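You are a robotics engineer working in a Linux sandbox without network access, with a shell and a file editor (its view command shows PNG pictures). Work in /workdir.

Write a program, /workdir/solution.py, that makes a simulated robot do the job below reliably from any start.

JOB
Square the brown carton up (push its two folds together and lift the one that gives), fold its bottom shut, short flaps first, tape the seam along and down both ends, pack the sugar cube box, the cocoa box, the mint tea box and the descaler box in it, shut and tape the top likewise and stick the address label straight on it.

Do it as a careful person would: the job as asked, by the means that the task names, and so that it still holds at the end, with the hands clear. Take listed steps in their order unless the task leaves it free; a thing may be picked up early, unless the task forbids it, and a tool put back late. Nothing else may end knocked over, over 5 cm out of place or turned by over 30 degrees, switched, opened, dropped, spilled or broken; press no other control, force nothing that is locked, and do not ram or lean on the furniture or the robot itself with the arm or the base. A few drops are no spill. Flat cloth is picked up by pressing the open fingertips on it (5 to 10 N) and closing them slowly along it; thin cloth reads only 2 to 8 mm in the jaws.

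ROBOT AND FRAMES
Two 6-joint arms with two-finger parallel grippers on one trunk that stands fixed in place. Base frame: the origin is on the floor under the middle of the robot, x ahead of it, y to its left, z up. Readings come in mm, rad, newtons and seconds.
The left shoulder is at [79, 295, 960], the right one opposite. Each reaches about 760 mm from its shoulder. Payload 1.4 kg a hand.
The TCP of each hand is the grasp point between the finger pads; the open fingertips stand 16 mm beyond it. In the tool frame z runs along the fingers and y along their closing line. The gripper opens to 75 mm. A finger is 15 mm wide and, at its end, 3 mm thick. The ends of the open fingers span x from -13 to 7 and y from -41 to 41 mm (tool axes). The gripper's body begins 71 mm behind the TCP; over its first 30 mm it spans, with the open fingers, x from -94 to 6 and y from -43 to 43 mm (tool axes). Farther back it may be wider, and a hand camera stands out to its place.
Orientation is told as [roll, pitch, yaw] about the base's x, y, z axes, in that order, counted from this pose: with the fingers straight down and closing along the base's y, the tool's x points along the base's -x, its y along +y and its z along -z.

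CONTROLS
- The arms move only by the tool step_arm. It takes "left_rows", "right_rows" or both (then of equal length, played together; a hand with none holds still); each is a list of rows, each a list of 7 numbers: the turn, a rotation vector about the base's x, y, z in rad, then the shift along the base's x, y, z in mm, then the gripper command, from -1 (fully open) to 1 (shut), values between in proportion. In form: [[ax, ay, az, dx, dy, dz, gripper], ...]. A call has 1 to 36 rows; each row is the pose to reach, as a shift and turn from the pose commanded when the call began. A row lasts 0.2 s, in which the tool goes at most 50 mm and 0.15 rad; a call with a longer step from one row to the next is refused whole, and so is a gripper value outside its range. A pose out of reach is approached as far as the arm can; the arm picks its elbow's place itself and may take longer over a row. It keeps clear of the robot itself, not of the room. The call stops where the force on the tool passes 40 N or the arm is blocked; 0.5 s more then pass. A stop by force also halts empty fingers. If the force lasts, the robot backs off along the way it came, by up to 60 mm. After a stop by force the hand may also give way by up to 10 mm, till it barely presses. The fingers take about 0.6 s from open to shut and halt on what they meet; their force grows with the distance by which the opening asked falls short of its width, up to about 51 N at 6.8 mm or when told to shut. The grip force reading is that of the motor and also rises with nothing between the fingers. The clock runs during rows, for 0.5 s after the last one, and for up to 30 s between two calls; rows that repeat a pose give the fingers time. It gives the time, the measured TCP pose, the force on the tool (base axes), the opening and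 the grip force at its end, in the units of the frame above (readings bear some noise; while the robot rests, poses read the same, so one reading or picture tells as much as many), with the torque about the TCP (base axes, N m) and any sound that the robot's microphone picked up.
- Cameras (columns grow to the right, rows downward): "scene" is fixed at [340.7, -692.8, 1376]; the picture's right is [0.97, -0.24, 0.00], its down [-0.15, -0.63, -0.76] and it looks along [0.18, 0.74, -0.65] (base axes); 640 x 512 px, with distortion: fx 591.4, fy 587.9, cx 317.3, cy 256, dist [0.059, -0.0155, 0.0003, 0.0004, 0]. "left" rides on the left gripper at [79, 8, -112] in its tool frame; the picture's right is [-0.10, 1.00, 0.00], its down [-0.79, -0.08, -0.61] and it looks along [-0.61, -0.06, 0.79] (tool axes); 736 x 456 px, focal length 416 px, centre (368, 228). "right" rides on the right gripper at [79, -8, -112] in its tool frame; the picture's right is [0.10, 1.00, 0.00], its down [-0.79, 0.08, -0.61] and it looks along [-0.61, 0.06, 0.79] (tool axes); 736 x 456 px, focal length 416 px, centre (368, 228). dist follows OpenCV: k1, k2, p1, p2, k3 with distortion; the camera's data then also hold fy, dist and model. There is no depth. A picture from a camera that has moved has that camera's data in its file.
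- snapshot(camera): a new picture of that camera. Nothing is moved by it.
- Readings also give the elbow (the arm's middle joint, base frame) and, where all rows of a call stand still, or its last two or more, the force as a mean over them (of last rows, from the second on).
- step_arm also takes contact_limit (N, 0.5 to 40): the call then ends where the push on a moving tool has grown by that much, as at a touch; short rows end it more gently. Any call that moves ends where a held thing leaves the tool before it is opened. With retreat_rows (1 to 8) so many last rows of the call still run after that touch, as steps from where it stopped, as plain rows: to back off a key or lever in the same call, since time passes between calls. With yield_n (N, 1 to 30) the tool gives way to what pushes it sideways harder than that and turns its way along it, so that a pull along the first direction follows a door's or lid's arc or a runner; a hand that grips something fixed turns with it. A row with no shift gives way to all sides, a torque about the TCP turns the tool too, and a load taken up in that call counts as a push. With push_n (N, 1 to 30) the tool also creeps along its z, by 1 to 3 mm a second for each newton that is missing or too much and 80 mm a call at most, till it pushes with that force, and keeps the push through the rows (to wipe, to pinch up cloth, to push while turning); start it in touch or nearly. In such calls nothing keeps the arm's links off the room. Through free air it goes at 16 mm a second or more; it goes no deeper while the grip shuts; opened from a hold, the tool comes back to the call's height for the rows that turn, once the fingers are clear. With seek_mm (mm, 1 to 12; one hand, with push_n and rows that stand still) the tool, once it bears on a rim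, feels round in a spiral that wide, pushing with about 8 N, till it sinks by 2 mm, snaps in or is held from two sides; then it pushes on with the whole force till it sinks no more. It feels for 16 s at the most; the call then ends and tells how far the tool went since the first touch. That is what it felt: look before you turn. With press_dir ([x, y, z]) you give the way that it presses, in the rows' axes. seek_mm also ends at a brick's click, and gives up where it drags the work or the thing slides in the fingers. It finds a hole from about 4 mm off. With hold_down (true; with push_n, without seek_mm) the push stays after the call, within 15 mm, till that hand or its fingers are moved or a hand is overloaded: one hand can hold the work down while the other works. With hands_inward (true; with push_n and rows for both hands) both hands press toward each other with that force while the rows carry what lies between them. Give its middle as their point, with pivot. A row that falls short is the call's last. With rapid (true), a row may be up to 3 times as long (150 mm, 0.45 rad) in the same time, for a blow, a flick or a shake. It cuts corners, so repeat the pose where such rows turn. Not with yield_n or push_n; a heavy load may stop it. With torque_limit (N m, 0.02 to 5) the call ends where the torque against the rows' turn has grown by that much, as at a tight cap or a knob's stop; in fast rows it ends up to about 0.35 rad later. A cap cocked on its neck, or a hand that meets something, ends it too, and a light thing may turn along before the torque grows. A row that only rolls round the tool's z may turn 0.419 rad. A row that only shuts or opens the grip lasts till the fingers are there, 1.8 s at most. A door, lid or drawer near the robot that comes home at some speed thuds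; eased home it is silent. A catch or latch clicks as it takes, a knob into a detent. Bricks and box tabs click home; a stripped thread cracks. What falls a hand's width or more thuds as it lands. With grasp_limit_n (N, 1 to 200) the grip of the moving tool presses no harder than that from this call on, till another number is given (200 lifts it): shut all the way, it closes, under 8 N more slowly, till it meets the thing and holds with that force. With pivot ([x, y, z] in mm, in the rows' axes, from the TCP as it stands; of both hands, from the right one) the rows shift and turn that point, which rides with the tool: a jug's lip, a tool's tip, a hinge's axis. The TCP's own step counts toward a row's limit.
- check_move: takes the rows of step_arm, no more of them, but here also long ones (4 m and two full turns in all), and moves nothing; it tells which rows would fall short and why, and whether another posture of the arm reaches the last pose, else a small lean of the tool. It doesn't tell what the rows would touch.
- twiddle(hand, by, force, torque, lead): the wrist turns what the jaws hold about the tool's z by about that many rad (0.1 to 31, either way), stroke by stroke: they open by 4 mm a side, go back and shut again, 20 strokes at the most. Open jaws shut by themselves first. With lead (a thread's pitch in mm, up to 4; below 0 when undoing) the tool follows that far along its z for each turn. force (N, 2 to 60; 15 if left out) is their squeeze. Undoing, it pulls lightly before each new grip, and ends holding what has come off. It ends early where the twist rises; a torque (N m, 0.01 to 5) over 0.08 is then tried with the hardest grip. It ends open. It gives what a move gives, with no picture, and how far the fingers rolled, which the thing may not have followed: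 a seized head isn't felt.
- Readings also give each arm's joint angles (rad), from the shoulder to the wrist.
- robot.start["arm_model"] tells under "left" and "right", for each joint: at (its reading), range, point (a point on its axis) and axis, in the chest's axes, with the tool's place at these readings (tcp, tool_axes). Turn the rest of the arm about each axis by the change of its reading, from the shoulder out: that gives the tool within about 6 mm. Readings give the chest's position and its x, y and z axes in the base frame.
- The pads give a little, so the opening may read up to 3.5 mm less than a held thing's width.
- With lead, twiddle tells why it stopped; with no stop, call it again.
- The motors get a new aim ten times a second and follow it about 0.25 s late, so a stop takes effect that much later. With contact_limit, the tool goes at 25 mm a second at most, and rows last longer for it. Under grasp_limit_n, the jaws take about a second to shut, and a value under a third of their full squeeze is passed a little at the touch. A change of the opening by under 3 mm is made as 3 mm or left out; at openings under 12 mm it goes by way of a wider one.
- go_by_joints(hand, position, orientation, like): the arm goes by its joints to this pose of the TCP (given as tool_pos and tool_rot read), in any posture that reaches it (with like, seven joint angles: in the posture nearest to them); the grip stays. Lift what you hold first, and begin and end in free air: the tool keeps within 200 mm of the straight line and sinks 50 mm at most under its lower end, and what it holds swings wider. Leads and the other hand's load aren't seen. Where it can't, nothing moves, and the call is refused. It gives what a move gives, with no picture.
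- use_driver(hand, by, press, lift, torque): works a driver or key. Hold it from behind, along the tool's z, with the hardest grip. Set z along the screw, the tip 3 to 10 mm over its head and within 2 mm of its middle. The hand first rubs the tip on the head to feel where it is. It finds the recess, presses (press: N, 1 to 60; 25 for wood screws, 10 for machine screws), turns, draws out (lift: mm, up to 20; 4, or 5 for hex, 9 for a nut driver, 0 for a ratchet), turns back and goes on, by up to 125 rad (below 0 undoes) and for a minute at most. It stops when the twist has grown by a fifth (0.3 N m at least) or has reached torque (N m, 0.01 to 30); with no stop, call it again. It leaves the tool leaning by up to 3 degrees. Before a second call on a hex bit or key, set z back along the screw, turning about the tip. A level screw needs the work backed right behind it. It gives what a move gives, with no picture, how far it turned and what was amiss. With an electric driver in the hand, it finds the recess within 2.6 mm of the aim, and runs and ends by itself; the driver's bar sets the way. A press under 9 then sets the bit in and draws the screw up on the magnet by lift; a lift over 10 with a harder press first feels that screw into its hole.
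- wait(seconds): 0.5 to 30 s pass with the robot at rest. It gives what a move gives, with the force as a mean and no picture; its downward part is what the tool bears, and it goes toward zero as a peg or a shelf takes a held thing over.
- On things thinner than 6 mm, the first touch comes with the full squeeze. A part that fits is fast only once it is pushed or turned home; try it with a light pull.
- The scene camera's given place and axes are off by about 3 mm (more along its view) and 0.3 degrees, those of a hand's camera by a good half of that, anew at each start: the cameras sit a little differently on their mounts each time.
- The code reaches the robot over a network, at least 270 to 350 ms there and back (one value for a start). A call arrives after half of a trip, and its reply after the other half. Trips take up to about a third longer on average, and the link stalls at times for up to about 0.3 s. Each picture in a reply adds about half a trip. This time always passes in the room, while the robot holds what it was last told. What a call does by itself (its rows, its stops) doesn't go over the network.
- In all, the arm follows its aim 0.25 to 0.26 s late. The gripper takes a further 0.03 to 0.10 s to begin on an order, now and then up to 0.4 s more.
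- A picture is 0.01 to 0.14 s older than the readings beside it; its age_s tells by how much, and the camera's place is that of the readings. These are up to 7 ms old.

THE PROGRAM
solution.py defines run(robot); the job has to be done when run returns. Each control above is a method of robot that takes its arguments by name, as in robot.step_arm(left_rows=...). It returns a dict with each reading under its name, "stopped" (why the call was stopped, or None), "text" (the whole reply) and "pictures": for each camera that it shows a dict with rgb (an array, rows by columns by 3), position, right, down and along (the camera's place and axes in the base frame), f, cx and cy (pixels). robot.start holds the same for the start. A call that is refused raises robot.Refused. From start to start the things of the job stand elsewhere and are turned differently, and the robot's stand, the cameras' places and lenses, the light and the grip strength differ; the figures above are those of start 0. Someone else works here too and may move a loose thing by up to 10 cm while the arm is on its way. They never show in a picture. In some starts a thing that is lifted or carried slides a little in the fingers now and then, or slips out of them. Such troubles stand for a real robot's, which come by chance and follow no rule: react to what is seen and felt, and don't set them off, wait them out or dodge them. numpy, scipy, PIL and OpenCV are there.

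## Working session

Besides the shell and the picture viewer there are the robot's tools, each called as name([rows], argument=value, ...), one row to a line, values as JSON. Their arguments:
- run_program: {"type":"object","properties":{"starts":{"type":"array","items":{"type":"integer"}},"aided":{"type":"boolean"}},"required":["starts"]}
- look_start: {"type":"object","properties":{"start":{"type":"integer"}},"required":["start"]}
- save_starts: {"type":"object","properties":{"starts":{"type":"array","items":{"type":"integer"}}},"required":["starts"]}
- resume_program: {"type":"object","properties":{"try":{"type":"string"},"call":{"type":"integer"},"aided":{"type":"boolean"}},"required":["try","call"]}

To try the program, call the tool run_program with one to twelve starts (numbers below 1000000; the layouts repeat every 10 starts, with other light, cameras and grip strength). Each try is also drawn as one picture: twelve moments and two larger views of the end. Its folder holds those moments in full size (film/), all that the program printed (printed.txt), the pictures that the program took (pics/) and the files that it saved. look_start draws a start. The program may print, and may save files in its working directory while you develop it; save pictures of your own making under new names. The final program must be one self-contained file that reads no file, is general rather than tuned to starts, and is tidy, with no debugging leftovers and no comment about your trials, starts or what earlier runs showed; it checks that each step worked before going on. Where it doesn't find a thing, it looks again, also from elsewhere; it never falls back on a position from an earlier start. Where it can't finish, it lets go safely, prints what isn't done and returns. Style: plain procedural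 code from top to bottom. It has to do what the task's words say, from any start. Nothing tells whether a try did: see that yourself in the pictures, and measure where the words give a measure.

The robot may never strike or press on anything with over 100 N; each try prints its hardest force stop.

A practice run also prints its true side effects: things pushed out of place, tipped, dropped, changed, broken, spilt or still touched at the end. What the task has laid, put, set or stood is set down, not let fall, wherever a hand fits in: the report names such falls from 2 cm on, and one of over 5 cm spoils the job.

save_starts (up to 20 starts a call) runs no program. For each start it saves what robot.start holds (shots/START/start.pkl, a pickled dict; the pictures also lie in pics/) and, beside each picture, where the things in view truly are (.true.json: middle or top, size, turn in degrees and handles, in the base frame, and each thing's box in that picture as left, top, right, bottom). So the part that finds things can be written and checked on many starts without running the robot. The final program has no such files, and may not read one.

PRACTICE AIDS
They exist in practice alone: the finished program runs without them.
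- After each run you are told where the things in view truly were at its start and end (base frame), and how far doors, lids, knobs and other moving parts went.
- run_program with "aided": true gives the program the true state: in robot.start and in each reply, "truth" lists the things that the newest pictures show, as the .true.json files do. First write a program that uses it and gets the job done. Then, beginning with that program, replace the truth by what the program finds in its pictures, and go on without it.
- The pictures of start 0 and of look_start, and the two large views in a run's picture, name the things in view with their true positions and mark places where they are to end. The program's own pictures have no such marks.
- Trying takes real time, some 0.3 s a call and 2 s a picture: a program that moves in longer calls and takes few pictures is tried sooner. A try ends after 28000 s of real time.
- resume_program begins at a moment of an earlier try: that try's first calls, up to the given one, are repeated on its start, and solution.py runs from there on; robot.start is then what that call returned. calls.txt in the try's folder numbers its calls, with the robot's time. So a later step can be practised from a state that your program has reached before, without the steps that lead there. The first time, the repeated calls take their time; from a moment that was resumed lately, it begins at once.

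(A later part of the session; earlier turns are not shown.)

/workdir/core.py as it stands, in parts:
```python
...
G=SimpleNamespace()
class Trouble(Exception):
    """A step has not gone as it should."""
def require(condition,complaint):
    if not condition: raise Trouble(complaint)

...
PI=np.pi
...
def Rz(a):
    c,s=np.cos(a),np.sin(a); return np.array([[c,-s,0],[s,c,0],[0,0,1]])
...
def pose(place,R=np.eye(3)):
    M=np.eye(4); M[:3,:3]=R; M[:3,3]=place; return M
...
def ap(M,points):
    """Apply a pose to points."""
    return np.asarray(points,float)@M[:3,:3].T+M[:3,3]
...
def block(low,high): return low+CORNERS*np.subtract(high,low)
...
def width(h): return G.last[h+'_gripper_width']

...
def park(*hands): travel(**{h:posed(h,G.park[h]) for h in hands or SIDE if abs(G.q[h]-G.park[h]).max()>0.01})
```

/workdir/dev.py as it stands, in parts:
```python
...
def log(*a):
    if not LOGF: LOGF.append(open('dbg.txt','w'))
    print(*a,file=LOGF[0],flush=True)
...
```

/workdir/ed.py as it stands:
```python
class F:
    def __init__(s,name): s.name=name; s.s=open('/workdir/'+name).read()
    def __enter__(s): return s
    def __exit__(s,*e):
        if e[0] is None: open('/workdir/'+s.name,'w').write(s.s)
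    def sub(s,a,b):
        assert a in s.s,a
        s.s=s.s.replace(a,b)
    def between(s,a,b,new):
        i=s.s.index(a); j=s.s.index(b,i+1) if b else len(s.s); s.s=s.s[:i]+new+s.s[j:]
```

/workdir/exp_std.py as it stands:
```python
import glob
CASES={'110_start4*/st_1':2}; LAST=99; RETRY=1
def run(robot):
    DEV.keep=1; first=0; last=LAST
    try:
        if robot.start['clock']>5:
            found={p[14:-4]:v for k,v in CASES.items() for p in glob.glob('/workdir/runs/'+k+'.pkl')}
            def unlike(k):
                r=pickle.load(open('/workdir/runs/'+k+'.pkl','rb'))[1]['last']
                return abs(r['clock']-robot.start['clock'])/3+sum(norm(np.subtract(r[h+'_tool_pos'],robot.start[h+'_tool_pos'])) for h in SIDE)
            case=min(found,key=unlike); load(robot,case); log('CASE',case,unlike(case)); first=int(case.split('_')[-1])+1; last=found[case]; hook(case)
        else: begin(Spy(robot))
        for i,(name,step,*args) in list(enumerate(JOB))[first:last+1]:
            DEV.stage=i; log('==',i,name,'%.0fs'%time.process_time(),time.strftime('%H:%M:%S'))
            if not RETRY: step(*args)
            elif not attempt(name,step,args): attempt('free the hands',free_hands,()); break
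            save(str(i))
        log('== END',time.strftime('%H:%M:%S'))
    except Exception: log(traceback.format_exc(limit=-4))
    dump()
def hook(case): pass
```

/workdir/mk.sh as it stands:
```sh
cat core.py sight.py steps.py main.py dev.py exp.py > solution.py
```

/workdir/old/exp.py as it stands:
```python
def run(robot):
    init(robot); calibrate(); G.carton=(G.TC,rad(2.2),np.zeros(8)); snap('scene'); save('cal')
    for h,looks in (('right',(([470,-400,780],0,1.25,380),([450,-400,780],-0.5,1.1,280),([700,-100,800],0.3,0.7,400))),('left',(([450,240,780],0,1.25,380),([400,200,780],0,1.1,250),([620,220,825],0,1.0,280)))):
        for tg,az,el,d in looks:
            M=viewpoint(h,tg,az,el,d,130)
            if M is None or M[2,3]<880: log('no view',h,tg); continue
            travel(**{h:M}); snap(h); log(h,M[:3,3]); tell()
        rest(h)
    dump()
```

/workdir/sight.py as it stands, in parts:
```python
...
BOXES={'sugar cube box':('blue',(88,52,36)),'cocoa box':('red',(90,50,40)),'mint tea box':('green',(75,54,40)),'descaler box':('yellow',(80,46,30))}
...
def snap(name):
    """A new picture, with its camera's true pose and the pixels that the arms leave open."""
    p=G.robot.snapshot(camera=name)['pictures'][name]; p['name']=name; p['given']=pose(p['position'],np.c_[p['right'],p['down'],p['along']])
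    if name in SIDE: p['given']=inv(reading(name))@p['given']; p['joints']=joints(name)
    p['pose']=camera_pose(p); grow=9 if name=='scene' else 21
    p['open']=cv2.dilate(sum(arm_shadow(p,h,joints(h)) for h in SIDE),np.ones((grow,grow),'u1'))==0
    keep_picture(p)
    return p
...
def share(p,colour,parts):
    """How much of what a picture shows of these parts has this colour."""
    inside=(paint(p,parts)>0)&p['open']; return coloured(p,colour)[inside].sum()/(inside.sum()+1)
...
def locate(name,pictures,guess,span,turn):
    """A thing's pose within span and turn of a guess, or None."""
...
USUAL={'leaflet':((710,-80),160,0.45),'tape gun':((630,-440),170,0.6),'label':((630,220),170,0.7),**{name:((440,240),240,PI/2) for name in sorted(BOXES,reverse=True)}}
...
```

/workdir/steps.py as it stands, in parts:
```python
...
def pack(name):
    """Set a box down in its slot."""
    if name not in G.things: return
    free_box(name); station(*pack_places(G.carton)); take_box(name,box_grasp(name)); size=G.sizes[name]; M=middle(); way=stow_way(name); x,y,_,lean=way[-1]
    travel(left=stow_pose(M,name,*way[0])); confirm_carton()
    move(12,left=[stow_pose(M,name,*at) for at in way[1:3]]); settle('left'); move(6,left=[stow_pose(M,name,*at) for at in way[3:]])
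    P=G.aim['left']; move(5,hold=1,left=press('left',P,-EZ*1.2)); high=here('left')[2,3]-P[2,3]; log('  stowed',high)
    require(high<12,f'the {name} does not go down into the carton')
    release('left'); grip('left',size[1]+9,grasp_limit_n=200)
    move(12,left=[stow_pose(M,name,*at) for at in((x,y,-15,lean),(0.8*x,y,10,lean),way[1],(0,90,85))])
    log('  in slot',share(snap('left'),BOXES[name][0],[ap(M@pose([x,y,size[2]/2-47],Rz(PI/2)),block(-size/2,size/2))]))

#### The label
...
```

View /workdir/tmp/m.png

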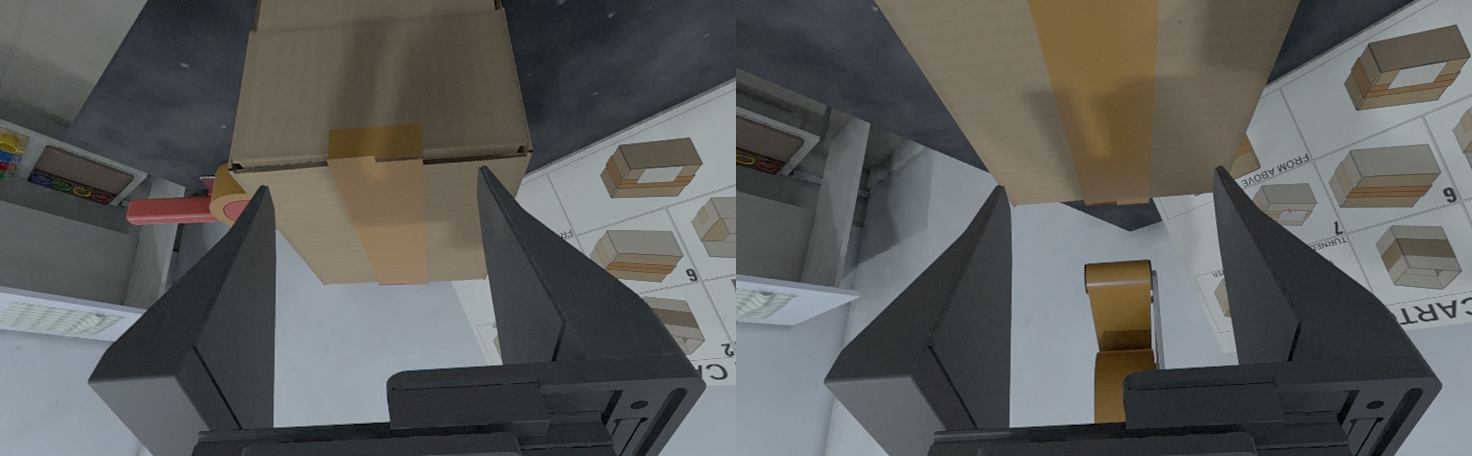

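```bash
cd /workdir && grep -h "in slot" runs/1[124]*_start*/dbg.txt | awk '{printf "%.2f\n",$3}' | sort -n | head -12 | tr '\n' ' '; grep -h "in slot" runs/1[124]*_start*/dbg.txt | wc -l; grep -h "stowed" runs/1[124]*_start*/dbg.txt | awk '{printf "%.0f\n",$2}' | sort -n | uniq -c | tr '\n' ';'; grep -h "label on\|label left" runs/1[124]*_start*/dbg.txt | awk '{printf "%s %.2f; ",$2,$3}'; cat brief.sh
```

```text
0.23 0.29 0.34 0.38 0.38 0.41 0.43 0.45 0.45 0.45 0.46 0.46 83
      1 -5;      4 -3;      4 -2;     18 -1;      6 -0;      8 0;     11 1;     12 2;      4 3;      6 4;      5 5;      3 7;      2 8;left 0.00; 24 0.00; on 0.95; left 0.00; 24 0.00; on 0.96; left 0.00; 24 0.00; on 0.95; left 0.00; 24 0.00; on 0.95; left 0.02; 24 0.00; on 0.94; left 0.00; 24 0.00; on 0.96; left 0.00; 24 0.00; on 0.94; left 0.00; 24 0.00; on 0.90; left 0.00; 24 0.00; on 0.92; left 0.00; 24 0.00; on 0.97; left 0.00; 24 0.00; on 0.98; left 0.00; 24 0.00; on 0.95; left 0.00; 24 0.00; on 0.97; left 0.00; 24 0.00; on 0.92; left 0.00; 24 0.00; on 0.96; left 0.00; 24 0.00; on 0.94; # the log without calls and plain ratings
D=${2:-$(ls -dt runs/*/ | head -1)}; echo $D
grep -v -e '^#.*; $' -e 'best of rated 1.00' -e '^SAVED' -e '^  locate' -e '^  adjust' -e 'lack 0$' -e '^  errors' $D/dbg.txt | tr -s ' ' | cut -c1-${1:-200}
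```

```bash
cd /workdir && python3 - <<'EOF'
from ed import F
with F('steps.py') as f:
    f.sub("""    require(high<12,f'the {name} does not go down into the carton')
""","""    require(width('left')>size[1]-5,f'the {name} has slipped out of the fingers'); require(high<12,f'the {name} does not go down into the carton')
""")
    f.sub("""    log('  in slot',share(snap('left'),BOXES[name][0],[ap(M@pose([x,y,size[2]/2-47],Rz(PI/2)),block(-size/2,size/2))]))
""","""    inside=share(snap('left'),BOXES[name][0],[ap(M@pose([x,y,size[2]/2-47],Rz(PI/2)),block(-size/2,size/2))]); log('  in slot',inside)
    if inside>0.15: return
    park(); outside=locate(name,[snap('scene')],G.homes[name],*USUAL[name][1:])
    if outside is not None: G.things[name]=outside; raise Trouble(f'the {name} is not in the carton')
""")
EOF
cp exp_std.py exp.py; sh mk.sh; python3 -c "import solution"
```

```text
(no output)
```

run_program(starts=[70,71,72,73,74,75,76,77,78,79], aided=true)

```text
start 70: the program ran to its end; ended at 1631 s after 622 calls; force stops 0; side effects: none; picture: runs/150_start70/film.png
truly, at the start (base frame, mm): brown carton middle [504.0, -58.0, 752.0], turned -106.0 degrees; sugar cube box middle [401.0, 209.0, 768.0], turned -18.0 degrees; brown carton inside top [461.0, -46.0, 828.0], turned -106.0 degrees; cocoa box middle [409.0, 299.0, 770.0], turned -9.0 degrees; mint tea box middle [548.0, 166.0, 770.0], turned -7.0 degrees; descaler box middle [545.0, 283.0, 765.0], turned -19.0 degrees; address label middle [659.0, 215.0, 825.0], turned -108.0 degrees; brown carton back bottom flap middle [376.0, -177.0, 761.0], turned to 0.0 degrees (shut 90.0, open 0.0); brown carton front bottom flap middle [419.0, -33.0, 752.0], turned to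 0.0 degrees (shut 90.0, open 0.0); brown carton right bottom flap middle [372.0, -207.0, 754.0], turned to -0.0 degrees (shut 90.0, open 0.0); brown carton left bottom flap middle [431.0, -5.0, 758.0], turned to 0.0 degrees (shut 90.0, open 0.0); brown carton back wall middle [462.0, -202.0, 761.0], turned to 178.0 degrees (shut 90.0, open 0.0); brown carton right wall middle [453.0, -231.0, 754.0], turned to 2.0 degrees (shut 90.0, open 0.0); brown carton left wall middle [512.0, -29.0, 758.0], turned to 2.0 degrees (shut 90.0, open 0.0); teal t-shirt middle [487.0, 543.0, 799.0], its own corners (two of the hem, then the upper outer ends) [[495.0, 450.0, 758.0], [469.0, 553.0, 757.0], [611.0, 462.0, 767.0], [428.0, 475.0, 756.0]], the middle of its top edge [519.0, 651.0, 759.0], 12% lying open; brown carton back top flap middle [547.0, -227.0, 761.0], turned to 0.0 degrees (shut 90.0, open 0.0)
truly, at the end (base frame, mm): brown carton middle [555.0, -23.0, 802.0], turned -39.0 degrees; address label middle [485.0, -113.0, 855.0], turned -129.0 degrees; teal t-shirt middle [487.0, 543.0, 799.0], its own corners (two of the hem, then the upper outer ends) [[495.0, 450.0, 758.0], [469.0, 553.0, 757.0], [611.0, 462.0, 767.0], [428.0, 475.0, 756.0]], the middle of its top edge [519.0, 651.0, 759.0], 12% lying open; kit crate middle [510.0, 551.0, 792.0], turned 0.0 degrees; red tape gun middle [507.0, -403.0, 779.0], turned -6.0 degrees
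truly, parts that move: brown carton back bottom flap turns from 90 (shut) to 0 (open) degrees: 0 at the start, 0 to 90.6 on the way, 90 at the end; brown carton front bottom flap turns from 90 (shut) to 0 (open) degrees: 0 at the start, -0.7 to 90.5 on the way, 90 at the end; brown carton right bottom flap turns from 90 (shut) to 0 (open) degrees: -0 at the start, -0 to 165.1 on the way, 89.7 at the end; brown carton left bottom flap turns from 90 (shut) to 0 (open) degrees: 0 at the start, 0 to 161.7 on the way, 89.7 at the end; brown carton back wall turns from 90 (shut) to 0 (open) degrees: 178 at the start, 45 to 178 on the way, 90.8 at the end; brown carton right wall turns from 90 (shut) to 0 (open) degrees: 2 at the start, 2 to 135 on the way, 89.2 at the end; brown carton left wall turns from 90 (shut) to 0 (open) degrees: 2 at the start, 2 to 135 on the way, 89.2 at the end; brown carton back top flap turns from 90 (shut) to 0 (open) degrees: 0 at the start, -0.8 to 90.3 on the way, 90 at the end

start 71: the program ran to its end; ended at 1744 s after 654 calls; force stops 0; side effects: none; picture: runs/150_start71/film.png
truly, at the start (base frame, mm): brown carton middle [526.0, 3.0, 752.0], turned -111.0 degrees; sugar cube box middle [404.0, 217.0, 768.0], turned -25.0 degrees; brown carton inside top [485.0, 19.0, 828.0], turned -111.0 degrees; cocoa box middle [395.0, 318.0, 770.0], turned 11.0 degrees; mint tea box middle [541.0, 225.0, 770.0], turned 28.0 degrees; descaler box middle [549.0, 333.0, 765.0], turned -4.0 degrees; address label middle [646.0, 282.0, 825.0], turned -89.0 degrees; brown carton back bottom flap middle [390.0, -106.0, 761.0], turned to 0.0 degrees (shut 90.0, open 0.0); brown carton right bottom flap middle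 [383.0, -135.0, 754.0], turned to -0.0 degrees (shut 90.0, open 0.0); brown carton front bottom flap middle [443.0, 34.0, 752.0], turned to 0.0 degrees (shut 90.0, open 0.0); brown carton left bottom flap middle [458.0, 61.0, 758.0], turned to 0.0 degrees (shut 90.0, open 0.0); brown carton back wall middle [473.0, -137.0, 761.0], turned to 178.0 degrees (shut 90.0, open 0.0); brown carton right wall middle [463.0, -166.0, 754.0], turned to 2.0 degrees (shut 90.0, open 0.0); brown carton left wall middle [537.0, 31.0, 758.0], turned to 2.0 degrees (shut 90.0, open 0.0); brown carton back top flap middle [556.0, -169.0, 761.0], turned to 0.0 degrees (shut 90.0, open 0.0); brown carton right top flap middle [542.0, -196.0, 754.0], turned to -0.0 degrees (shut 90.0, open 0.0)
truly, at the end (base frame, mm): brown carton middle [562.0, -74.0, 802.0], turned -44.0 degrees; address label middle [485.0, -155.0, 855.0], turned -134.0 degrees; teal t-shirt middle [488.0, 592.0, 799.0], its own corners (two of the hem, then the upper outer ends) [[495.0, 500.0, 758.0], [470.0, 603.0, 757.0], [612.0, 512.0, 767.0], [428.0, 525.0, 756.0]], the middle of its top edge [519.0, 701.0, 759.0], 12% lying open; kit crate middle [510.0, 601.0, 792.0], turned 0.0 degrees; red tape gun middle [490.0, -332.0, 779.0], turned -5.0 degrees
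truly, parts that move: brown carton back bottom flap turns from 90 (shut) to 0 (open) degrees: 0 at the start, -1.5 to 90.5 on the way, 90 at the end; brown carton right bottom flap turns from 90 (shut) to 0 (open) degrees: -0 at the start, -0 to 162.1 on the way, 89.7 at the end; brown carton front bottom flap turns from 90 (shut) to 0 (open) degrees: 0 at the start, -1.5 to 90.5 on the way, 90 at the end; brown carton left bottom flap turns from 90 (shut) to 0 (open) degrees: 0 at the start, 0 to 160.1 on the way, 89.7 at the end; brown carton back wall turns from 90 (shut) to 0 (open) degrees: 178 at the start, 45 to 178 on the way, 90.8 at the end; brown carton right wall turns from 90 (shut) to 0 (open) degrees: 2 at the start, 2 to 135 on the way, 89.2 at the end; brown carton left wall turns from 90 (shut) to 0 (open) degrees: 2 at the start, 2 to 135 on the way, 89.2 at the end; brown carton back top flap turns from 90 (shut) to 0 (open) degrees: 0 at the start, -0.5 to 90.3 on the way, 90 at the end

start 72: the program ran to its end; ended at 1679 s after 621 calls; force stops 0; side effects: none; picture: runs/150_start72/film.png
truly, at the start (base frame, mm): brown carton middle [455.0, 44.0, 752.0], turned -90.0 degrees; sugar cube box middle [360.0, 244.0, 768.0], turned 0.0 degrees; brown carton inside top [410.0, 44.0, 828.0], turned -90.0 degrees; cocoa box middle [360.0, 344.0, 770.0], turned 0.0 degrees; mint tea box middle [485.0, 244.0, 770.0], turned 0.0 degrees; descaler box middle [485.0, 344.0, 765.0], turned 0.0 degrees; address label middle [614.0, 269.0, 825.0], turned -90.0 degrees; brown carton front bottom flap middle [366.0, 44.0, 752.0], turned to 0.0 degrees (shut 90.0, open 0.0); brown carton left bottom flap middle [370.0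, 74.0, 758.0], turned to 0.0 degrees (shut 90.0, open 0.0); brown carton back bottom flap middle [366.0, -106.0, 761.0], turned to 0.0 degrees (shut 90.0, open 0.0); brown carton right bottom flap middle [370.0, -136.0, 754.0], turned to -0.0 degrees (shut 90.0, open 0.0); brown carton left wall middle [455.0, 74.0, 758.0], turned to 2.0 degrees (shut 90.0, open 0.0); brown carton back wall middle [455.0, -106.0, 761.0], turned to 178.0 degrees (shut 90.0, open 0.0); brown carton right wall middle [455.0, -136.0, 754.0], turned to 2.0 degrees (shut 90.0, open 0.0); brown carton left top flap middle [540.0, 74.0, 758.0], turned to 0.0 degrees (shut 90.0, open 0.0); brown carton front top flap middle [544.0, 44.0, 752.0], turned to 0.0 degrees (shut 90.0, open 0.0)
truly, at the end (base frame, mm): brown carton middle [568.0, -59.0, 802.0], turned -39.0 degrees; address label middle [496.0, -147.0, 855.0], turned -129.0 degrees; teal t-shirt middle [438.0, 592.0, 799.0], its own corners (two of the hem, then the upper outer ends) [[445.0, 500.0, 758.0], [420.0, 603.0, 757.0], [562.0, 512.0, 767.0], [378.0, 525.0, 756.0]], the middle of its top edge [469.0, 701.0, 759.0], 12% lying open; kit crate middle [460.0, 601.0, 792.0], turned 0.0 degrees; red tape gun middle [480.0, -336.0, 779.0], turned 0.0 degrees
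truly, parts that move: brown carton front bottom flap turns from 90 (shut) to 0 (open) degrees: 0 at the start, -0.4 to 90.9 on the way, 90 at the end; brown carton left bottom flap turns from 90 (shut) to 0 (open) degrees: 0 at the start, 0 to 165 on the way, 89.7 at the end; brown carton back bottom flap turns from 90 (shut) to 0 (open) degrees: 0 at the start, 0 to 90.8 on the way, 90 at the end; brown carton right bottom flap turns from 90 (shut) to 0 (open) degrees: -0 at the start, -0 to 164.9 on the way, 89.7 at the end; brown carton left wall turns from 90 (shut) to 0 (open) degrees: 2 at the start, 2 to 135 on the way, 89 at the end; brown carton back wall turns from 90 (shut) to 0 (open) degrees: 178 at the start, 45 to 178 on the way, 91 at the end; brown carton right wall turns from 90 (shut) to 0 (open) degrees: 2 at the start, 2 to 135 on the way, 89 at the end; brown carton left top flap turns from 90 (shut) to 0 (open) degrees: 0 at the start, -124.4 to 132.1 on the way, 89.8 at the end
Could not pack the cocoa box: the cocoa box is not where it was.

start 73: the program ran to its end; ended at 1963 s after 724 calls; force stops 0; side effects: none; picture: runs/150_start73/film.png
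truly, at the start (base frame, mm): brown carton middle [481.0, -40.0, 752.0], turned -99.0 degrees; sugar cube box middle [356.0, 161.0, 768.0], turned -14.0 degrees; brown carton inside top [437.0, -33.0, 828.0], turned -99.0 degrees; cocoa box middle [366.0, 269.0, 770.0], turned -18.0 degrees; mint tea box middle [470.0, 143.0, 770.0], turned -1.0 degrees; descaler box middle [480.0, 221.0, 765.0], turned 7.0 degrees; address label middle [599.0, 174.0, 825.0], turned -95.0 degrees; brown carton front bottom flap middle [393.0, -27.0, 752.0], turned to 0.0 degrees (shut 90.0, open 0.0); brown carton left bottom flap middle [401.0, 3.0, 758.0], turned to 0.0 degrees (shut 90.0, open 0.0); brown carton back bottom flap middle [370.0, -175.0, 761.0], turned to 0.0 degrees (shut 90.0, open 0.0); brown carton right bottom flap middle [370.0, -205.0, 754.0], turned to -0.0 degrees (shut 90.0, open 0.0); brown carton left wall middle [485.0, -10.0, 758.0], turned to 2.0 degrees (shut 90.0, open 0.0); brown carton back wall middle [458.0, -188.0, 761.0], turned to 178.0 degrees (shut 90.0, open 0.0); brown carton right wall middle [454.0, -218.0, 754.0], turned to 2.0 degrees (shut 90.0, open 0.0); brown carton left top flap middle [569.0, -23.0, 758.0], turned to 0.0 degrees (shut 90.0, open 0.0); brown carton front top flap middle [569.0, -53.0, 752.0], turned to 0.0 degrees (shut 90.0, open 0.0)
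truly, at the end (base frame, mm): brown carton middle [544.0, -37.0, 802.0], turned -43.0 degrees; address label middle [470.0, -121.0, 855.0], turned -133.0 degrees; teal t-shirt middle [438.0, 492.0, 799.0], its own corners (two of the hem, then the upper outer ends) [[445.0, 400.0, 758.0], [420.0, 503.0, 757.0], [561.0, 412.0, 767.0], [378.0, 425.0, 756.0]], the middle of its top edge [469.0, 601.0, 759.0], 12% lying open; kit crate middle [460.0, 501.0, 792.0], turned 0.0 degrees; red tape gun middle [478.0, -423.0, 779.0], turned 5.0 degrees; brown carton back wall middle [441.0, -151.0, 802.0], turned to 90.8 degrees (shut 90.0, open 0.0); brown carton back top flap middle [467.0, -123.0, 853.0], turned to 89.9 degrees (shut 90.0, open 0.0)
truly, parts that move: brown carton front bottom flap turns from 90 (shut) to 0 (open) degrees: 0 at the start, -1.4 to 90.5 on the way, 90 at the end; brown carton left bottom flap turns from 90 (shut) to 0 (open) degrees: 0 at the start, 0 to 164 on the way, 89.7 at the end; brown carton back bottom flap turns from 90 (shut) to 0 (open) degrees: 0 at the start, -1.1 to 90.6 on the way, 90 at the end; brown carton right bottom flap turns from 90 (shut) to 0 (open) degrees: -0 at the start, -0 to 163.8 on the way, 89.7 at the end; brown carton left wall turns from 90 (shut) to 0 (open) degrees: 2 at the start, 2 to 135 on the way, 89.2 at the end; brown carton back wall turns from 90 (shut) to 0 (open) degrees: 178 at the start, 45 to 178 on the way, 90.8 at the end; brown carton right wall turns from 90 (shut) to 0 (open) degrees: 2 at the start, 2 to 135 on the way, 89.2 at the end; brown carton left top flap turns from 90 (shut) to 0 (open) degrees: 0 at the start, -120 to 132.1 on the way, 89.8 at the end
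Could not tape the seam: a move was cut short (out of reach).

start 74: the program ran to its end; ended at 702 s after 223 calls; force stops 0; side effects: none; picture: runs/150_start74/film.png
truly, at the start (base frame, mm): brown carton middle [405.0, -56.0, 752.0], turned -90.0 degrees; sugar cube box middle [310.0, 144.0, 768.0], turned 0.0 degrees; brown carton inside top [360.0, -56.0, 828.0], turned -90.0 degrees; cocoa box middle [310.0, 244.0, 770.0], turned 0.0 degrees; mint tea box middle [435.0, 144.0, 770.0], turned 0.0 degrees; descaler box middle [435.0, 244.0, 765.0], turned 0.0 degrees; address label middle [564.0, 169.0, 825.0], turned -90.0 degrees; brown carton left bottom flap middle [320.0, -26.0, 758.0], turned to 0.0 degrees (shut 90.0, open 0.0); brown carton front bottom flap middle [316.0, -56.0, 752.0], turned to 0.0 degrees (shut 90.0, open 0.0); brown carton left wall middle [405.0, -26.0, 758.0], turned to 2.0 degrees (shut 90.0, open 0.0); brown carton back bottom flap middle [316.0, -206.0, 761.0], turned to 0.0 degrees (shut 90.0, open 0.0); brown carton right bottom flap middle [320.0, -236.0, 754.0], turned to -0.0 degrees (shut 90.0, open 0.0); brown carton back wall middle [405.0, -206.0, 761.0], turned to 178.0 degrees (shut 90.0, open 0.0); brown carton left top flap middle [490.0, -26.0, 758.0], turned to 0.0 degrees (shut 90.0, open 0.0); brown carton right wall middle [405.0, -236.0, 754.0], turned to 2.0 degrees (shut 90.0, open 0.0); brown carton front top flap middle [494.0, -56.0, 752.0], turned to 0.0 degrees (shut 90.0, open 0.0)
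truly, at the end (base frame, mm): brown carton middle [453.0, -86.0, 752.0], turned -91.0 degrees; sugar cube box middle [307.0, 145.0, 768.0], turned 0.0 degrees; brown carton inside top [408.0, -85.0, 828.0], turned -91.0 degrees; cocoa box middle [310.0, 244.0, 770.0], turned 0.0 degrees; mint tea box middle [389.0, 131.0, 770.0], turned -5.0 degrees; descaler box middle [435.0, 244.0, 765.0], turned 0.0 degrees; address label middle [564.0, 169.0, 825.0], turned -90.0 degrees; teal t-shirt middle [388.0, 492.0, 799.0], its own corners (two of the hem, then the upper outer ends) [[395.0, 400.0, 758.0], [370.0, 503.0, 757.0], [511.0, 412.0, 767.0], [328.0, 425.0, 756.0]], the middle of its top edge [419.0, 601.0, 759.0], 12% lying open; kit crate middle [410.0, 501.0, 792.0], turned 0.0 degrees; brown carton right bottom flap middle [365.0, -207.0, 826.0], turned to 0.0 degrees (shut 90.0, open 0.0); red tape gun middle [429.0, -431.0, 779.0], turned 0.0 degrees; brown carton back bottom flap middle [363.0, -117.0, 902.0], turned to 0.0 degrees (shut 90.0, open 0.0); brown carton right wall middle [450.0, -209.0, 826.0], turned to 77.2 degrees (shut 90.0, open 0.0); brown carton back wall middle [452.0, -119.0, 902.0], turned to 102.8 degrees (shut 90.0, open 0.0)
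truly, parts that move: brown carton left bottom flap turns from 90 (shut) to 0 (open) degrees: 0 at the start, 0 to 0 on the way, 0 at the end; brown carton front bottom flap turns from 90 (shut) to 0 (open) degrees: 0 at the start, -0.1 to 0 on the way, 0 at the end; brown carton left wall turns from 90 (shut) to 0 (open) degrees: 2 at the start, 2 to 135 on the way, 77.2 at the end; brown carton back bottom flap turns from 90 (shut) to 0 (open) degrees: 0 at the start, 0 to 0 on the way, 0 at the end; brown carton right bottom flap turns from 90 (shut) to 0 (open) degrees: -0 at the start, -0 to -0 on the way, 0 at the end; brown carton back wall turns from 90 (shut) to 0 (open) degrees: 178 at the start, 45 to 178 on the way, 102.8 at the end; brown carton left top flap turns from 90 (shut) to 0 (open) degrees: 0 at the start, 0 to 0 on the way, 0 at the end; brown carton right wall turns from 90 (shut) to 0 (open) degrees: 2 at the start, 2 to 135 on the way, 77.2 at the end
Could not open the carton: the fingers slipped over the folds.
Could not turn the bottom up: a move was cut short (out of reach).
Could not turn the bottom up: a move was cut short (out of reach).
Could not turn the bottom up: a move was cut short (out of reach).
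Could not turn the bottom up: a move was cut short (out of reach).
Could not turn the bottom up: a move was cut short (out of reach).

start 75: the program ran to its end; ended at 1801 s after 657 calls; force stops 0; side effects: none; picture: runs/150_start75/film.png
truly, at the start (base frame, mm): brown carton middle [508.0, -119.0, 752.0], turned -74.0 degrees; sugar cube box middle [424.0, 153.0, 768.0], turned 20.0 degrees; brown carton inside top [465.0, -131.0, 828.0], turned -74.0 degrees; cocoa box middle [412.0, 259.0, 770.0], turned -13.0 degrees; mint tea box middle [537.0, 156.0, 770.0], turned -15.0 degrees; descaler box middle [534.0, 264.0, 765.0], turned -2.0 degrees; address label middle [668.0, 182.0, 825.0], turned -69.0 degrees; brown carton left bottom flap middle [418.0, -113.0, 758.0], turned to 0.0 degrees (shut 90.0, open 0.0); brown carton front bottom flap middle [423.0, -143.0, 752.0], turned to 0.0 degrees (shut 90.0, open 0.0); brown carton left wall middle [500.0, -90.0, 758.0], turned to 2.0 degrees (shut 90.0, open 0.0); brown carton back bottom flap middle [464.0, -287.0, 761.0], turned to 0.0 degrees (shut 90.0, open 0.0); brown carton right bottom flap middle [477.0, -315.0, 754.0], turned to -0.0 degrees (shut 90.0, open 0.0); brown carton back wall middle [550.0, -263.0, 761.0], turned to 178.0 degrees (shut 90.0, open 0.0); brown carton left top flap middle [582.0, -66.0, 758.0], turned to 0.0 degrees (shut 90.0, open 0.0); brown carton front top flap middle [594.0, -94.0, 752.0], turned to 0.0 degrees (shut 90.0, open 0.0); brown carton right wall middle [558.0, -292.0, 754.0], turned to 2.0 degrees (shut 90.0, open 0.0)
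truly, at the end (base frame, mm): brown carton middle [538.0, -27.0, 802.0], turned -29.0 degrees; address label middle [487.0, -129.0, 856.0], turned -119.0 degrees; teal t-shirt middle [488.0, 492.0, 799.0], its own corners (two of the hem, then the upper outer ends) [[495.0, 400.0, 758.0], [470.0, 503.0, 757.0], [611.0, 412.0, 767.0], [428.0, 425.0, 756.0]], the middle of its top edge [519.0, 601.0, 759.0], 12% lying open; kit crate middle [510.0, 501.0, 792.0], turned 0.0 degrees
truly, parts that move: brown carton left bottom flap turns from 90 (shut) to 0 (open) degrees: 0 at the start, 0 to 164.9 on the way, 89.7 at the end; brown carton front bottom flap turns from 90 (shut) to 0 (open) degrees: 0 at the start, -1.4 to 90.9 on the way, 90 at the end; brown carton left wall turns from 90 (shut) to 0 (open) degrees: 2 at the start, 2 to 135 on the way, 89.1 at the end; brown carton back bottom flap turns from 90 (shut) to 0 (open) degrees: 0 at the start, 0 to 90.9 on the way, 90 at the end; brown carton right bottom flap turns from 90 (shut) to 0 (open) degrees: -0 at the start, -0 to 165.6 on the way, 89.7 at the end; brown carton back wall turns from 90 (shut) to 0 (open) degrees: 178 at the start, 45 to 178 on the way, 90.9 at the end; brown carton left top flap turns from 90 (shut) to 0 (open) degrees: 0 at the start, -116.4 to 132.1 on the way, 89.8 at the end; brown carton front top flap turns from 90 (shut) to 0 (open) degrees: 0 at the start, 0 to 90.3 on the way, 90.1 at the end
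Could not stick the label on: the carton is not where it was.

start 76: the program ran to its end; ended at 1759 s after 652 calls; force stops 0; side effects: none; picture: runs/150_start76/film.png
truly, at the start (base frame, mm): brown carton middle [404.0, -16.0, 752.0], turned -71.0 degrees; sugar cube box middle [374.0, 192.0, 768.0], turned -26.0 degrees; brown carton inside top [362.0, -31.0, 828.0], turned -71.0 degrees; cocoa box middle [349.0, 291.0, 770.0], turned 20.0 degrees; mint tea box middle [482.0, 179.0, 770.0], turned -5.0 degrees; descaler box middle [480.0, 288.0, 765.0], turned -7.0 degrees; address label middle [618.0, 214.0, 825.0], turned -84.0 degrees; brown carton left bottom flap middle [314.0, -16.0, 758.0], turned to 0.0 degrees (shut 90.0, open 0.0); brown carton front bottom flap middle [320.0, -46.0, 752.0], turned to 0.0 degrees (shut 90.0, open 0.0); brown carton left wall middle [394.0, 12.0, 758.0], turned to 2.0 degrees (shut 90.0, open 0.0); brown carton back bottom flap middle [370.0, -187.0, 761.0], turned to 0.0 degrees (shut 90.0, open 0.0); brown carton right bottom flap middle [384.0, -214.0, 754.0], turned to -0.0 degrees (shut 90.0, open 0.0); brown carton back wall middle [454.0, -157.0, 761.0], turned to 178.0 degrees (shut 90.0, open 0.0); brown carton left top flap middle [474.0, 41.0, 758.0], turned to 0.0 degrees (shut 90.0, open 0.0); brown carton right wall middle [464.0, -186.0, 754.0], turned to 2.0 degrees (shut 90.0, open 0.0); brown carton front top flap middle [488.0, 13.0, 752.0], turned to 0.0 degrees (shut 90.0, open 0.0)
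truly, at the end (base frame, mm): brown carton middle [566.0, -37.0, 802.0], turned -38.0 degrees; address label middle [498.0, -126.0, 856.0], turned -128.0 degrees; teal t-shirt middle [438.0, 542.0, 799.0], its own corners (two of the hem, then the upper outer ends) [[445.0, 450.0, 758.0], [420.0, 553.0, 757.0], [562.0, 462.0, 767.0], [378.0, 475.0, 756.0]], the middle of its top edge [469.0, 651.0, 759.0], 12% lying open; kit crate middle [460.0, 551.0, 792.0], turned 0.0 degrees; red tape gun middle [470.0, -392.0, 779.0], turned -1.0 degrees
truly, parts that move: brown carton left bottom flap turns from 90 (shut) to 0 (open) degrees: 0 at the start, 0 to 163.9 on the way, 89.7 at the end; brown carton front bottom flap turns from 90 (shut) to 0 (open) degrees: 0 at the start, -1.4 to 90.6 on the way, 90 at the end; brown carton left wall turns from 90 (shut) to 0 (open) degrees: 2 at the start, 2 to 135 on the way, 89.2 at the end; brown carton back bottom flap turns from 90 (shut) to 0 (open) degrees: 0 at the start, -0.4 to 90.6 on the way, 90 at the end; brown carton right bottom flap turns from 90 (shut) to 0 (open) degrees: -0 at the start, -0 to 100.9 on the way, 89.7 at the end; brown carton back wall turns from 90 (shut) to 0 (open) degrees: 178 at the start, 45 to 178 on the way, 90.8 at the end; brown carton left top flap turns from 90 (shut) to 0 (open) degrees: 0 at the start, -122.5 to 132.1 on the way, 89.8 at the end; brown carton right wall turns from 90 (shut) to 0 (open) degrees: 2 at the start, 2 to 135 on the way, 89.2 at the end

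start 77: the program ran to its end; ended at 1502 s after 594 calls; force stops 0; side effects: none; picture: runs/150_start77/film.png
truly, at the start (base frame, mm): brown carton middle [528.0, -33.0, 752.0], turned -98.0 degrees; sugar cube box middle [405.0, 127.0, 768.0], turned 2.0 degrees; brown carton inside top [484.0, -26.0, 828.0], turned -98.0 degrees; cocoa box middle [400.0, 220.0, 770.0], turned -14.0 degrees; mint tea box middle [521.0, 132.0, 770.0], turned -21.0 degrees; descaler box middle [526.0, 240.0, 765.0], turned 16.0 degrees; address label middle [688.0, 152.0, 825.0], turned -100.0 degrees; brown carton back bottom flap middle [419.0, -168.0, 761.0], turned to 0.0 degrees (shut 90.0, open 0.0); brown carton front bottom flap middle [440.0, -20.0, 752.0], turned to 0.0 degrees (shut 90.0, open 0.0); brown carton left bottom flap middle [448.0, 9.0, 758.0], turned to 0.0 degrees (shut 90.0, open 0.0); brown carton right bottom flap middle [418.0, -199.0, 754.0], turned to -0.0 degrees (shut 90.0, open 0.0); teal t-shirt middle [487.0, 493.0, 799.0], its own corners (two of the hem, then the upper outer ends) [[495.0, 400.0, 758.0], [469.0, 503.0, 757.0], [611.0, 412.0, 767.0], [428.0, 425.0, 756.0]], the middle of its top edge [519.0, 601.0, 759.0], 12% lying open; brown carton back wall middle [507.0, -181.0, 761.0], turned to 178.0 degrees (shut 90.0, open 0.0); kit crate middle [510.0, 501.0, 792.0], turned 0.0 degrees; brown carton left wall middle [532.0, -3.0, 758.0], turned to 2.0 degrees (shut 90.0, open 0.0); brown carton right wall middle [502.0, -211.0, 754.0], turned to 2.0 degrees (shut 90.0, open 0.0)
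truly, at the end (base frame, mm): brown carton middle [445.0, -138.0, 876.0], turned -40.0 degrees; sugar cube box middle [405.0, 127.0, 768.0], turned 2.0 degrees; brown carton inside top [495.0, -79.0, 921.0], turned -40.0 degrees; cocoa box middle [400.0, 220.0, 770.0], turned -14.0 degrees; mint tea box middle [521.0, 132.0, 770.0], turned -21.0 degrees; descaler box middle [526.0, 240.0, 765.0], turned 16.0 degrees; address label middle [688.0, 152.0, 825.0], turned -100.0 degrees; teal t-shirt middle [487.0, 493.0, 799.0], its own corners (two of the hem, then the upper outer ends) [[495.0, 400.0, 758.0], [469.0, 503.0, 757.0], [611.0, 412.0, 767.0], [428.0, 425.0, 756.0]], the middle of its top edge [519.0, 601.0, 759.0], 12% lying open; kit crate middle [510.0, 501.0, 792.0], turned 0.0 degrees; red tape gun middle [533.0, -483.0, 779.0], turned 34.0 degrees; brown carton front bottom flap middle [470.0, -109.0, 927.0], turned to 90.4 degrees (shut 90.0, open 0.0); brown carton front top flap middle [445.0, -138.0, 788.0], turned to 0.0 degrees (shut 90.0, open 0.0)
truly, parts that move: brown carton back bottom flap turns from 90 (shut) to 0 (open) degrees: 0 at the start, -1.5 to 90.6 on the way, 90.5 at the end; brown carton front bottom flap turns from 90 (shut) to 0 (open) degrees: 0 at the start, -1.5 to 90.6 on the way, 90.4 at the end; brown carton left bottom flap turns from 90 (shut) to 0 (open) degrees: 0 at the start, 0 to 164 on the way, 99.4 at the end; brown carton right bottom flap turns from 90 (shut) to 0 (open) degrees: -0 at the start, -0 to 101.1 on the way, 100.5 at the end; brown carton back wall turns from 90 (shut) to 0 (open) degrees: 178 at the start, 45 to 178 on the way, 92.5 at the end; brown carton left wall turns from 90 (shut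) to 0 (open) degrees: 2 at the start, 2 to 135 on the way, 87.5 at the end; brown carton right wall turns from 90 (shut) to 0 (open) degrees: 2 at the start, 2 to 135 on the way, 87.5 at the end; brown carton back top flap turns from 90 (shut) to 0 (open) degrees: 0 at the start, 0 to 1.1 on the way, 0.3 at the end
Could not tape the seam: a move was cut short (out of reach).
Could not tape the seam: a move was cut short (out of reach).
Could not tape the seam: a move was cut short (out of reach).
Could not tape the seam: a move was cut short (out of reach).
Could not tape the seam: a move was cut short (out of reach).

start 78: the program ran to its end; ended at 1745 s after 654 calls; force stops 0; side effects: none; picture: runs/150_start78/film.png
truly, at the start (base frame, mm): brown carton middle [417.0, -5.0, 752.0], turned -76.0 degrees; sugar cube box middle [326.0, 263.0, 768.0], turned -11.0 degrees; brown carton inside top [374.0, -16.0, 828.0], turned -76.0 degrees; cocoa box middle [288.0, 351.0, 770.0], turned 13.0 degrees; mint tea box middle [460.0, 238.0, 770.0], turned 13.0 degrees; descaler box middle [415.0, 369.0, 765.0], turned -14.0 degrees; address label middle [554.0, 250.0, 825.0], turned -87.0 degrees; brown carton left bottom flap middle [327.0, 3.0, 758.0], turned to 0.0 degrees (shut 90.0, open 0.0); brown carton front bottom flap middle [331.0, -27.0, 752.0], turned to 0.0 degrees (shut 90.0, open 0.0); brown carton left wall middle [410.0, 24.0, 758.0], turned to 2.0 degrees (shut 90.0, open 0.0); brown carton back bottom flap middle [368.0, -172.0, 761.0], turned to 0.0 degrees (shut 90.0, open 0.0); brown carton left top flap middle [492.0, 45.0, 758.0], turned to 0.0 degrees (shut 90.0, open 0.0); brown carton right bottom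 flap middle [379.0, -200.0, 754.0], turned to -0.0 degrees (shut 90.0, open 0.0); brown carton front top flap middle [503.0, 17.0, 752.0], turned to 0.0 degrees (shut 90.0, open 0.0); brown carton back wall middle [454.0, -150.0, 761.0], turned to 178.0 degrees (shut 90.0, open 0.0); label feeder middle [580.0, 251.0, 787.0], turned -87.0 degrees
truly, at the end (base frame, mm): brown carton middle [552.0, -34.0, 802.0], turned -38.0 degrees; address label middle [482.0, -126.0, 855.0], turned -128.0 degrees; teal t-shirt middle [388.0, 592.0, 799.0], its own corners (two of the hem, then the upper outer ends) [[395.0, 500.0, 758.0], [370.0, 603.0, 757.0], [512.0, 512.0, 767.0], [328.0, 525.0, 756.0]], the middle of its top edge [419.0, 701.0, 759.0], 12% lying open; kit crate middle [410.0, 601.0, 792.0], turned 0.0 degrees; red tape gun middle [432.0, -353.0, 779.0], turned -2.0 degrees
truly, parts that move: brown carton left bottom flap turns from 90 (shut) to 0 (open) degrees: 0 at the start, 0 to 163.6 on the way, 89.7 at the end; brown carton front bottom flap turns from 90 (shut) to 0 (open) degrees: 0 at the start, -1.7 to 90.6 on the way, 90 at the end; brown carton left wall turns from 90 (shut) to 0 (open) degrees: 2 at the start, 2 to 135 on the way, 89.2 at the end; brown carton back bottom flap turns from 90 (shut) to 0 (open) degrees: 0 at the start, 0 to 90.5 on the way, 90 at the end; brown carton left top flap turns from 90 (shut) to 0 (open) degrees: 0 at the start, -124.4 to 132.1 on the way, 89.8 at the end; brown carton right bottom flap turns from 90 (shut) to 0 (open) degrees: -0 at the start, -0 to 162.1 on the way, 89.7 at the end; brown carton front top flap turns from 90 (shut) to 0 (open) degrees: 0 at the start, -1.5 to 90.3 on the way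, 90.1 at the end; brown carton back wall turns from 90 (shut) to 0 (open) degrees: 178 at the start, 45 to 178 on the way, 90.8 at the end

start 79: the program ran to its end; ended at 1762 s after 672 calls; force stops 0; side effects: none; picture: runs/150_start79/film.png
truly, at the start (base frame, mm): brown carton middle [457.0, -44.0, 752.0], turned -97.0 degrees; sugar cube box middle [348.0, 178.0, 768.0], turned -21.0 degrees; brown carton inside top [412.0, -38.0, 828.0], turned -97.0 degrees; cocoa box middle [351.0, 278.0, 770.0], turned 5.0 degrees; mint tea box middle [507.0, 197.0, 770.0], turned -14.0 degrees; descaler box middle [509.0, 302.0, 765.0], turned 36.0 degrees; address label middle [631.0, 236.0, 825.0], turned -85.0 degrees; brown carton left bottom flap middle [376.0, -3.0, 758.0], turned to 0.0 degrees (shut 90.0, open 0.0); brown carton front bottom flap middle [368.0, -32.0, 752.0], turned to 0.0 degrees (shut 90.0, open 0.0); brown carton back bottom flap middle [349.0, -181.0, 761.0], turned to 0.0 degrees (shut 90.0, open 0.0); brown carton left wall middle [460.0, -14.0, 758.0], turned to 2.0 degrees (shut 90.0, open 0.0); brown carton right bottom flap middle [349.0, -211.0, 754.0], turned to -0.0 degrees (shut 90.0, open 0.0); brown carton back wall middle [437.0, -192.0, 761.0], turned to 178.0 degrees (shut 90.0, open 0.0); brown carton right wall middle [433.0, -223.0, 754.0], turned to 2.0 degrees (shut 90.0, open 0.0); brown carton left top flap middle [545.0, -25.0, 758.0], turned to 0.0 degrees (shut 90.0, open 0.0); brown carton front top flap middle [545.0, -55.0, 752.0], turned to 0.0 degrees (shut 90.0, open 0.0)
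truly, at the end (base frame, mm): brown carton middle [543.0, -39.0, 802.0], turned -38.0 degrees; address label middle [475.0, -130.0, 856.0], turned -128.0 degrees; teal t-shirt middle [438.0, 542.0, 799.0], its own corners (two of the hem, then the upper outer ends) [[445.0, 450.0, 758.0], [420.0, 553.0, 757.0], [562.0, 462.0, 767.0], [378.0, 475.0, 756.0]], the middle of its top edge [469.0, 651.0, 759.0], 12% lying open; kit crate middle [460.0, 551.0, 792.0], turned 0.0 degrees; red tape gun middle [449.0, -394.0, 779.0], turned -3.0 degrees
truly, parts that move: brown carton left bottom flap turns from 90 (shut) to 0 (open) degrees: 0 at the start, 0 to 164.5 on the way, 89.7 at the end; brown carton front bottom flap turns from 90 (shut) to 0 (open) degrees: 0 at the start, 0 to 90.6 on the way, 90 at the end; brown carton back bottom flap turns from 90 (shut) to 0 (open) degrees: 0 at the start, 0 to 90.6 on the way, 90 at the end; brown carton left wall turns from 90 (shut) to 0 (open) degrees: 2 at the start, 2 to 135 on the way, 89.3 at the end; brown carton right bottom flap turns from 90 (shut) to 0 (open) degrees: -0 at the start, -0 to 165.1 on the way, 89.7 at the end; brown carton back wall turns from 90 (shut) to 0 (open) degrees: 178 at the start, 45 to 178 on the way, 90.7 at the end; brown carton right wall turns from 90 (shut) to 0 (open) degrees: 2 at the start, 2 to 135 on the way, 89.3 at the end; brown carton left top flap turns from 90 (shut) to 0 (open) degrees: 0 at the start, -116.7 to 132.1 on the way, 89.8 at the end
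Could not stand the carton up: the left arm has no free way.
```

```bash
cd /workdir; for r in 73 74 77; do echo == $r; grep -B2 -A0 "TROUBLE" runs/150_start$r/dbg.txt | grep -v "route\|best of" | cut -c1-420 | head -12; done; grep -h "TROUBLE" runs/150_start7[259]/dbg.txt | cut -c1-200
```

```text
== 73
  roll [  2.  102.7  58.3] 1
#281 t=811 R [ 300.8   93.  1065.8] e=[ 3.3 -0.7 25.6] F=[-1.4 -2.5 -0.9] w=21.8; ['right hand out of reach, approached as far as the arm can: row 1 (row 1: the arm would meet the other arm; short by 4.0 mm and 0.0 rad)']
TROUBLE a move was cut short (out of reach) [('tape', 1217), ('run_gun', 1197), ('round_edge', 1179), ('roll', 1169), ('move', 202)]
== 74
#97 t=203 L [400.4  54.7 770.8] e=[ 6.7 14.  -7.5] F=[1.4 0.6 5.9] w=0.0; R [ 391.2 -297.2  767.3] e=[ 2.8 -7.2  1.7] F=[-1.  -1.1  1.7] w=0.0; 
  folds 338.8869404668667
TROUBLE the fingers slipped over the folds [('open_folds', 867), ('lift_fold', 844), ('take_folds', 825), ('check_folds', 829)]
--
#191 t=540 L [ 273.4 -104.3  838.9] e=[-5.   0.9 23.3] F=[-1.   0.2  2.1] w=0.0; ["left hand out of reach, approached as far as the arm can: row 31 (row 31: the arm would meet the robot's body; short by 24.0 mm and 0.0 rad)"]
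TROUBLE a move was cut short (out of reach) [('tumble', 962), ('overbend', 877), ('travel', 305)]
--
#198 t=576 L [ 269.5 -104.7  841.5] e=[-8.9  0.4 25.9] F=[-0.1  0.1  0.5] w=0.0; ["left hand out of reach, approached as far as the arm can: row 32 (row 32: the arm would meet the robot's body; short by 27.0 mm and 0.0 rad)"]
TROUBLE a move was cut short (out of reach) [('tumble', 962), ('overbend', 877), ('travel', 305)]
--
#205 t=612 L [271.5 -95.8 834. ] e=[-6.9  9.3 18.4] F=[-0.9  3.8  1.7] w=0.0; ["left hand out of reach, approached as far as the arm can: row 33 (row 33: the arm would meet the robot's body; short by 21.0 mm and 0.0 rad)"]
TROUBLE a move was cut short (out of reach) [('tumble', 962), ('overbend', 877), ('travel', 305)]
== 77
  roll [-3.  75.1 57.1] 14
#257 t=708 R [ 333.6   69.  1057.8] e=[ 11.6 -16.3  24.9] F=[ -2.1 -10.9  -2.7] w=21.9; ['right hand out of reach, approached as far as the arm can: row 1 (row 1: the arm would meet the other arm; short by 5.0 mm and 0.0 rad)', 'the left forearm leant on something, up to 8 N']
TROUBLE a move was cut short (out of reach) [('tape', 1217), ('run_gun', 1197), ('round_edge', 1179), ('roll', 1169), ('move', 202)]
--
  roll [-3.3 77.4 56.9] 15
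#332 t=890 R [ 329.3   71.8 1057.2] e=[ 14.7 -16.8  24.1] F=[-0.4 -7.4 -1.8] w=21.9; ['right hand out of reach, approached as far as the arm can: row 1 (row 1: the arm would meet the other arm; short by 5.0 mm and 0.0 rad)', 'the left forearm leant on something, up to 6 N']
TROUBLE a move was cut short (out of reach) [('tape', 1217), ('run_gun', 1197), ('round_edge', 1179), ('roll', 1169), ('move', 202)]
--
  roll [-3.  73.5 56.1] 14
#408 t=1064 R [ 335.7   72.5 1055. ] e=[ 11.3 -13.7  23.6] F=[-1.  -8.8 -2. ] w=21.9; ['right hand out of reach, approached as far as the arm can: row 1 (row 1: the arm would meet the other arm; short by 5.0 mm and 0.0 rad)', 'the left forearm leant on something, up to 8 N', 'heard: rip']
TROUBLE a move was cut short (out of reach) [('tape', 1217), ('run_gun', 1197), ('round_edge', 1179), ('roll', 1169), ('move', 202)]
--
TROUBLE the cocoa box is not where it was [('pack', 1269), ('take_box', 1249), ('spot', 594)]
TROUBLE the carton is not where it was [('stick_label', 1299), ('confirm_carton', 624)]
TROUBLE the left arm has no free way [('stand_up', 989), ('travel', 298), ('route', 292)]
```

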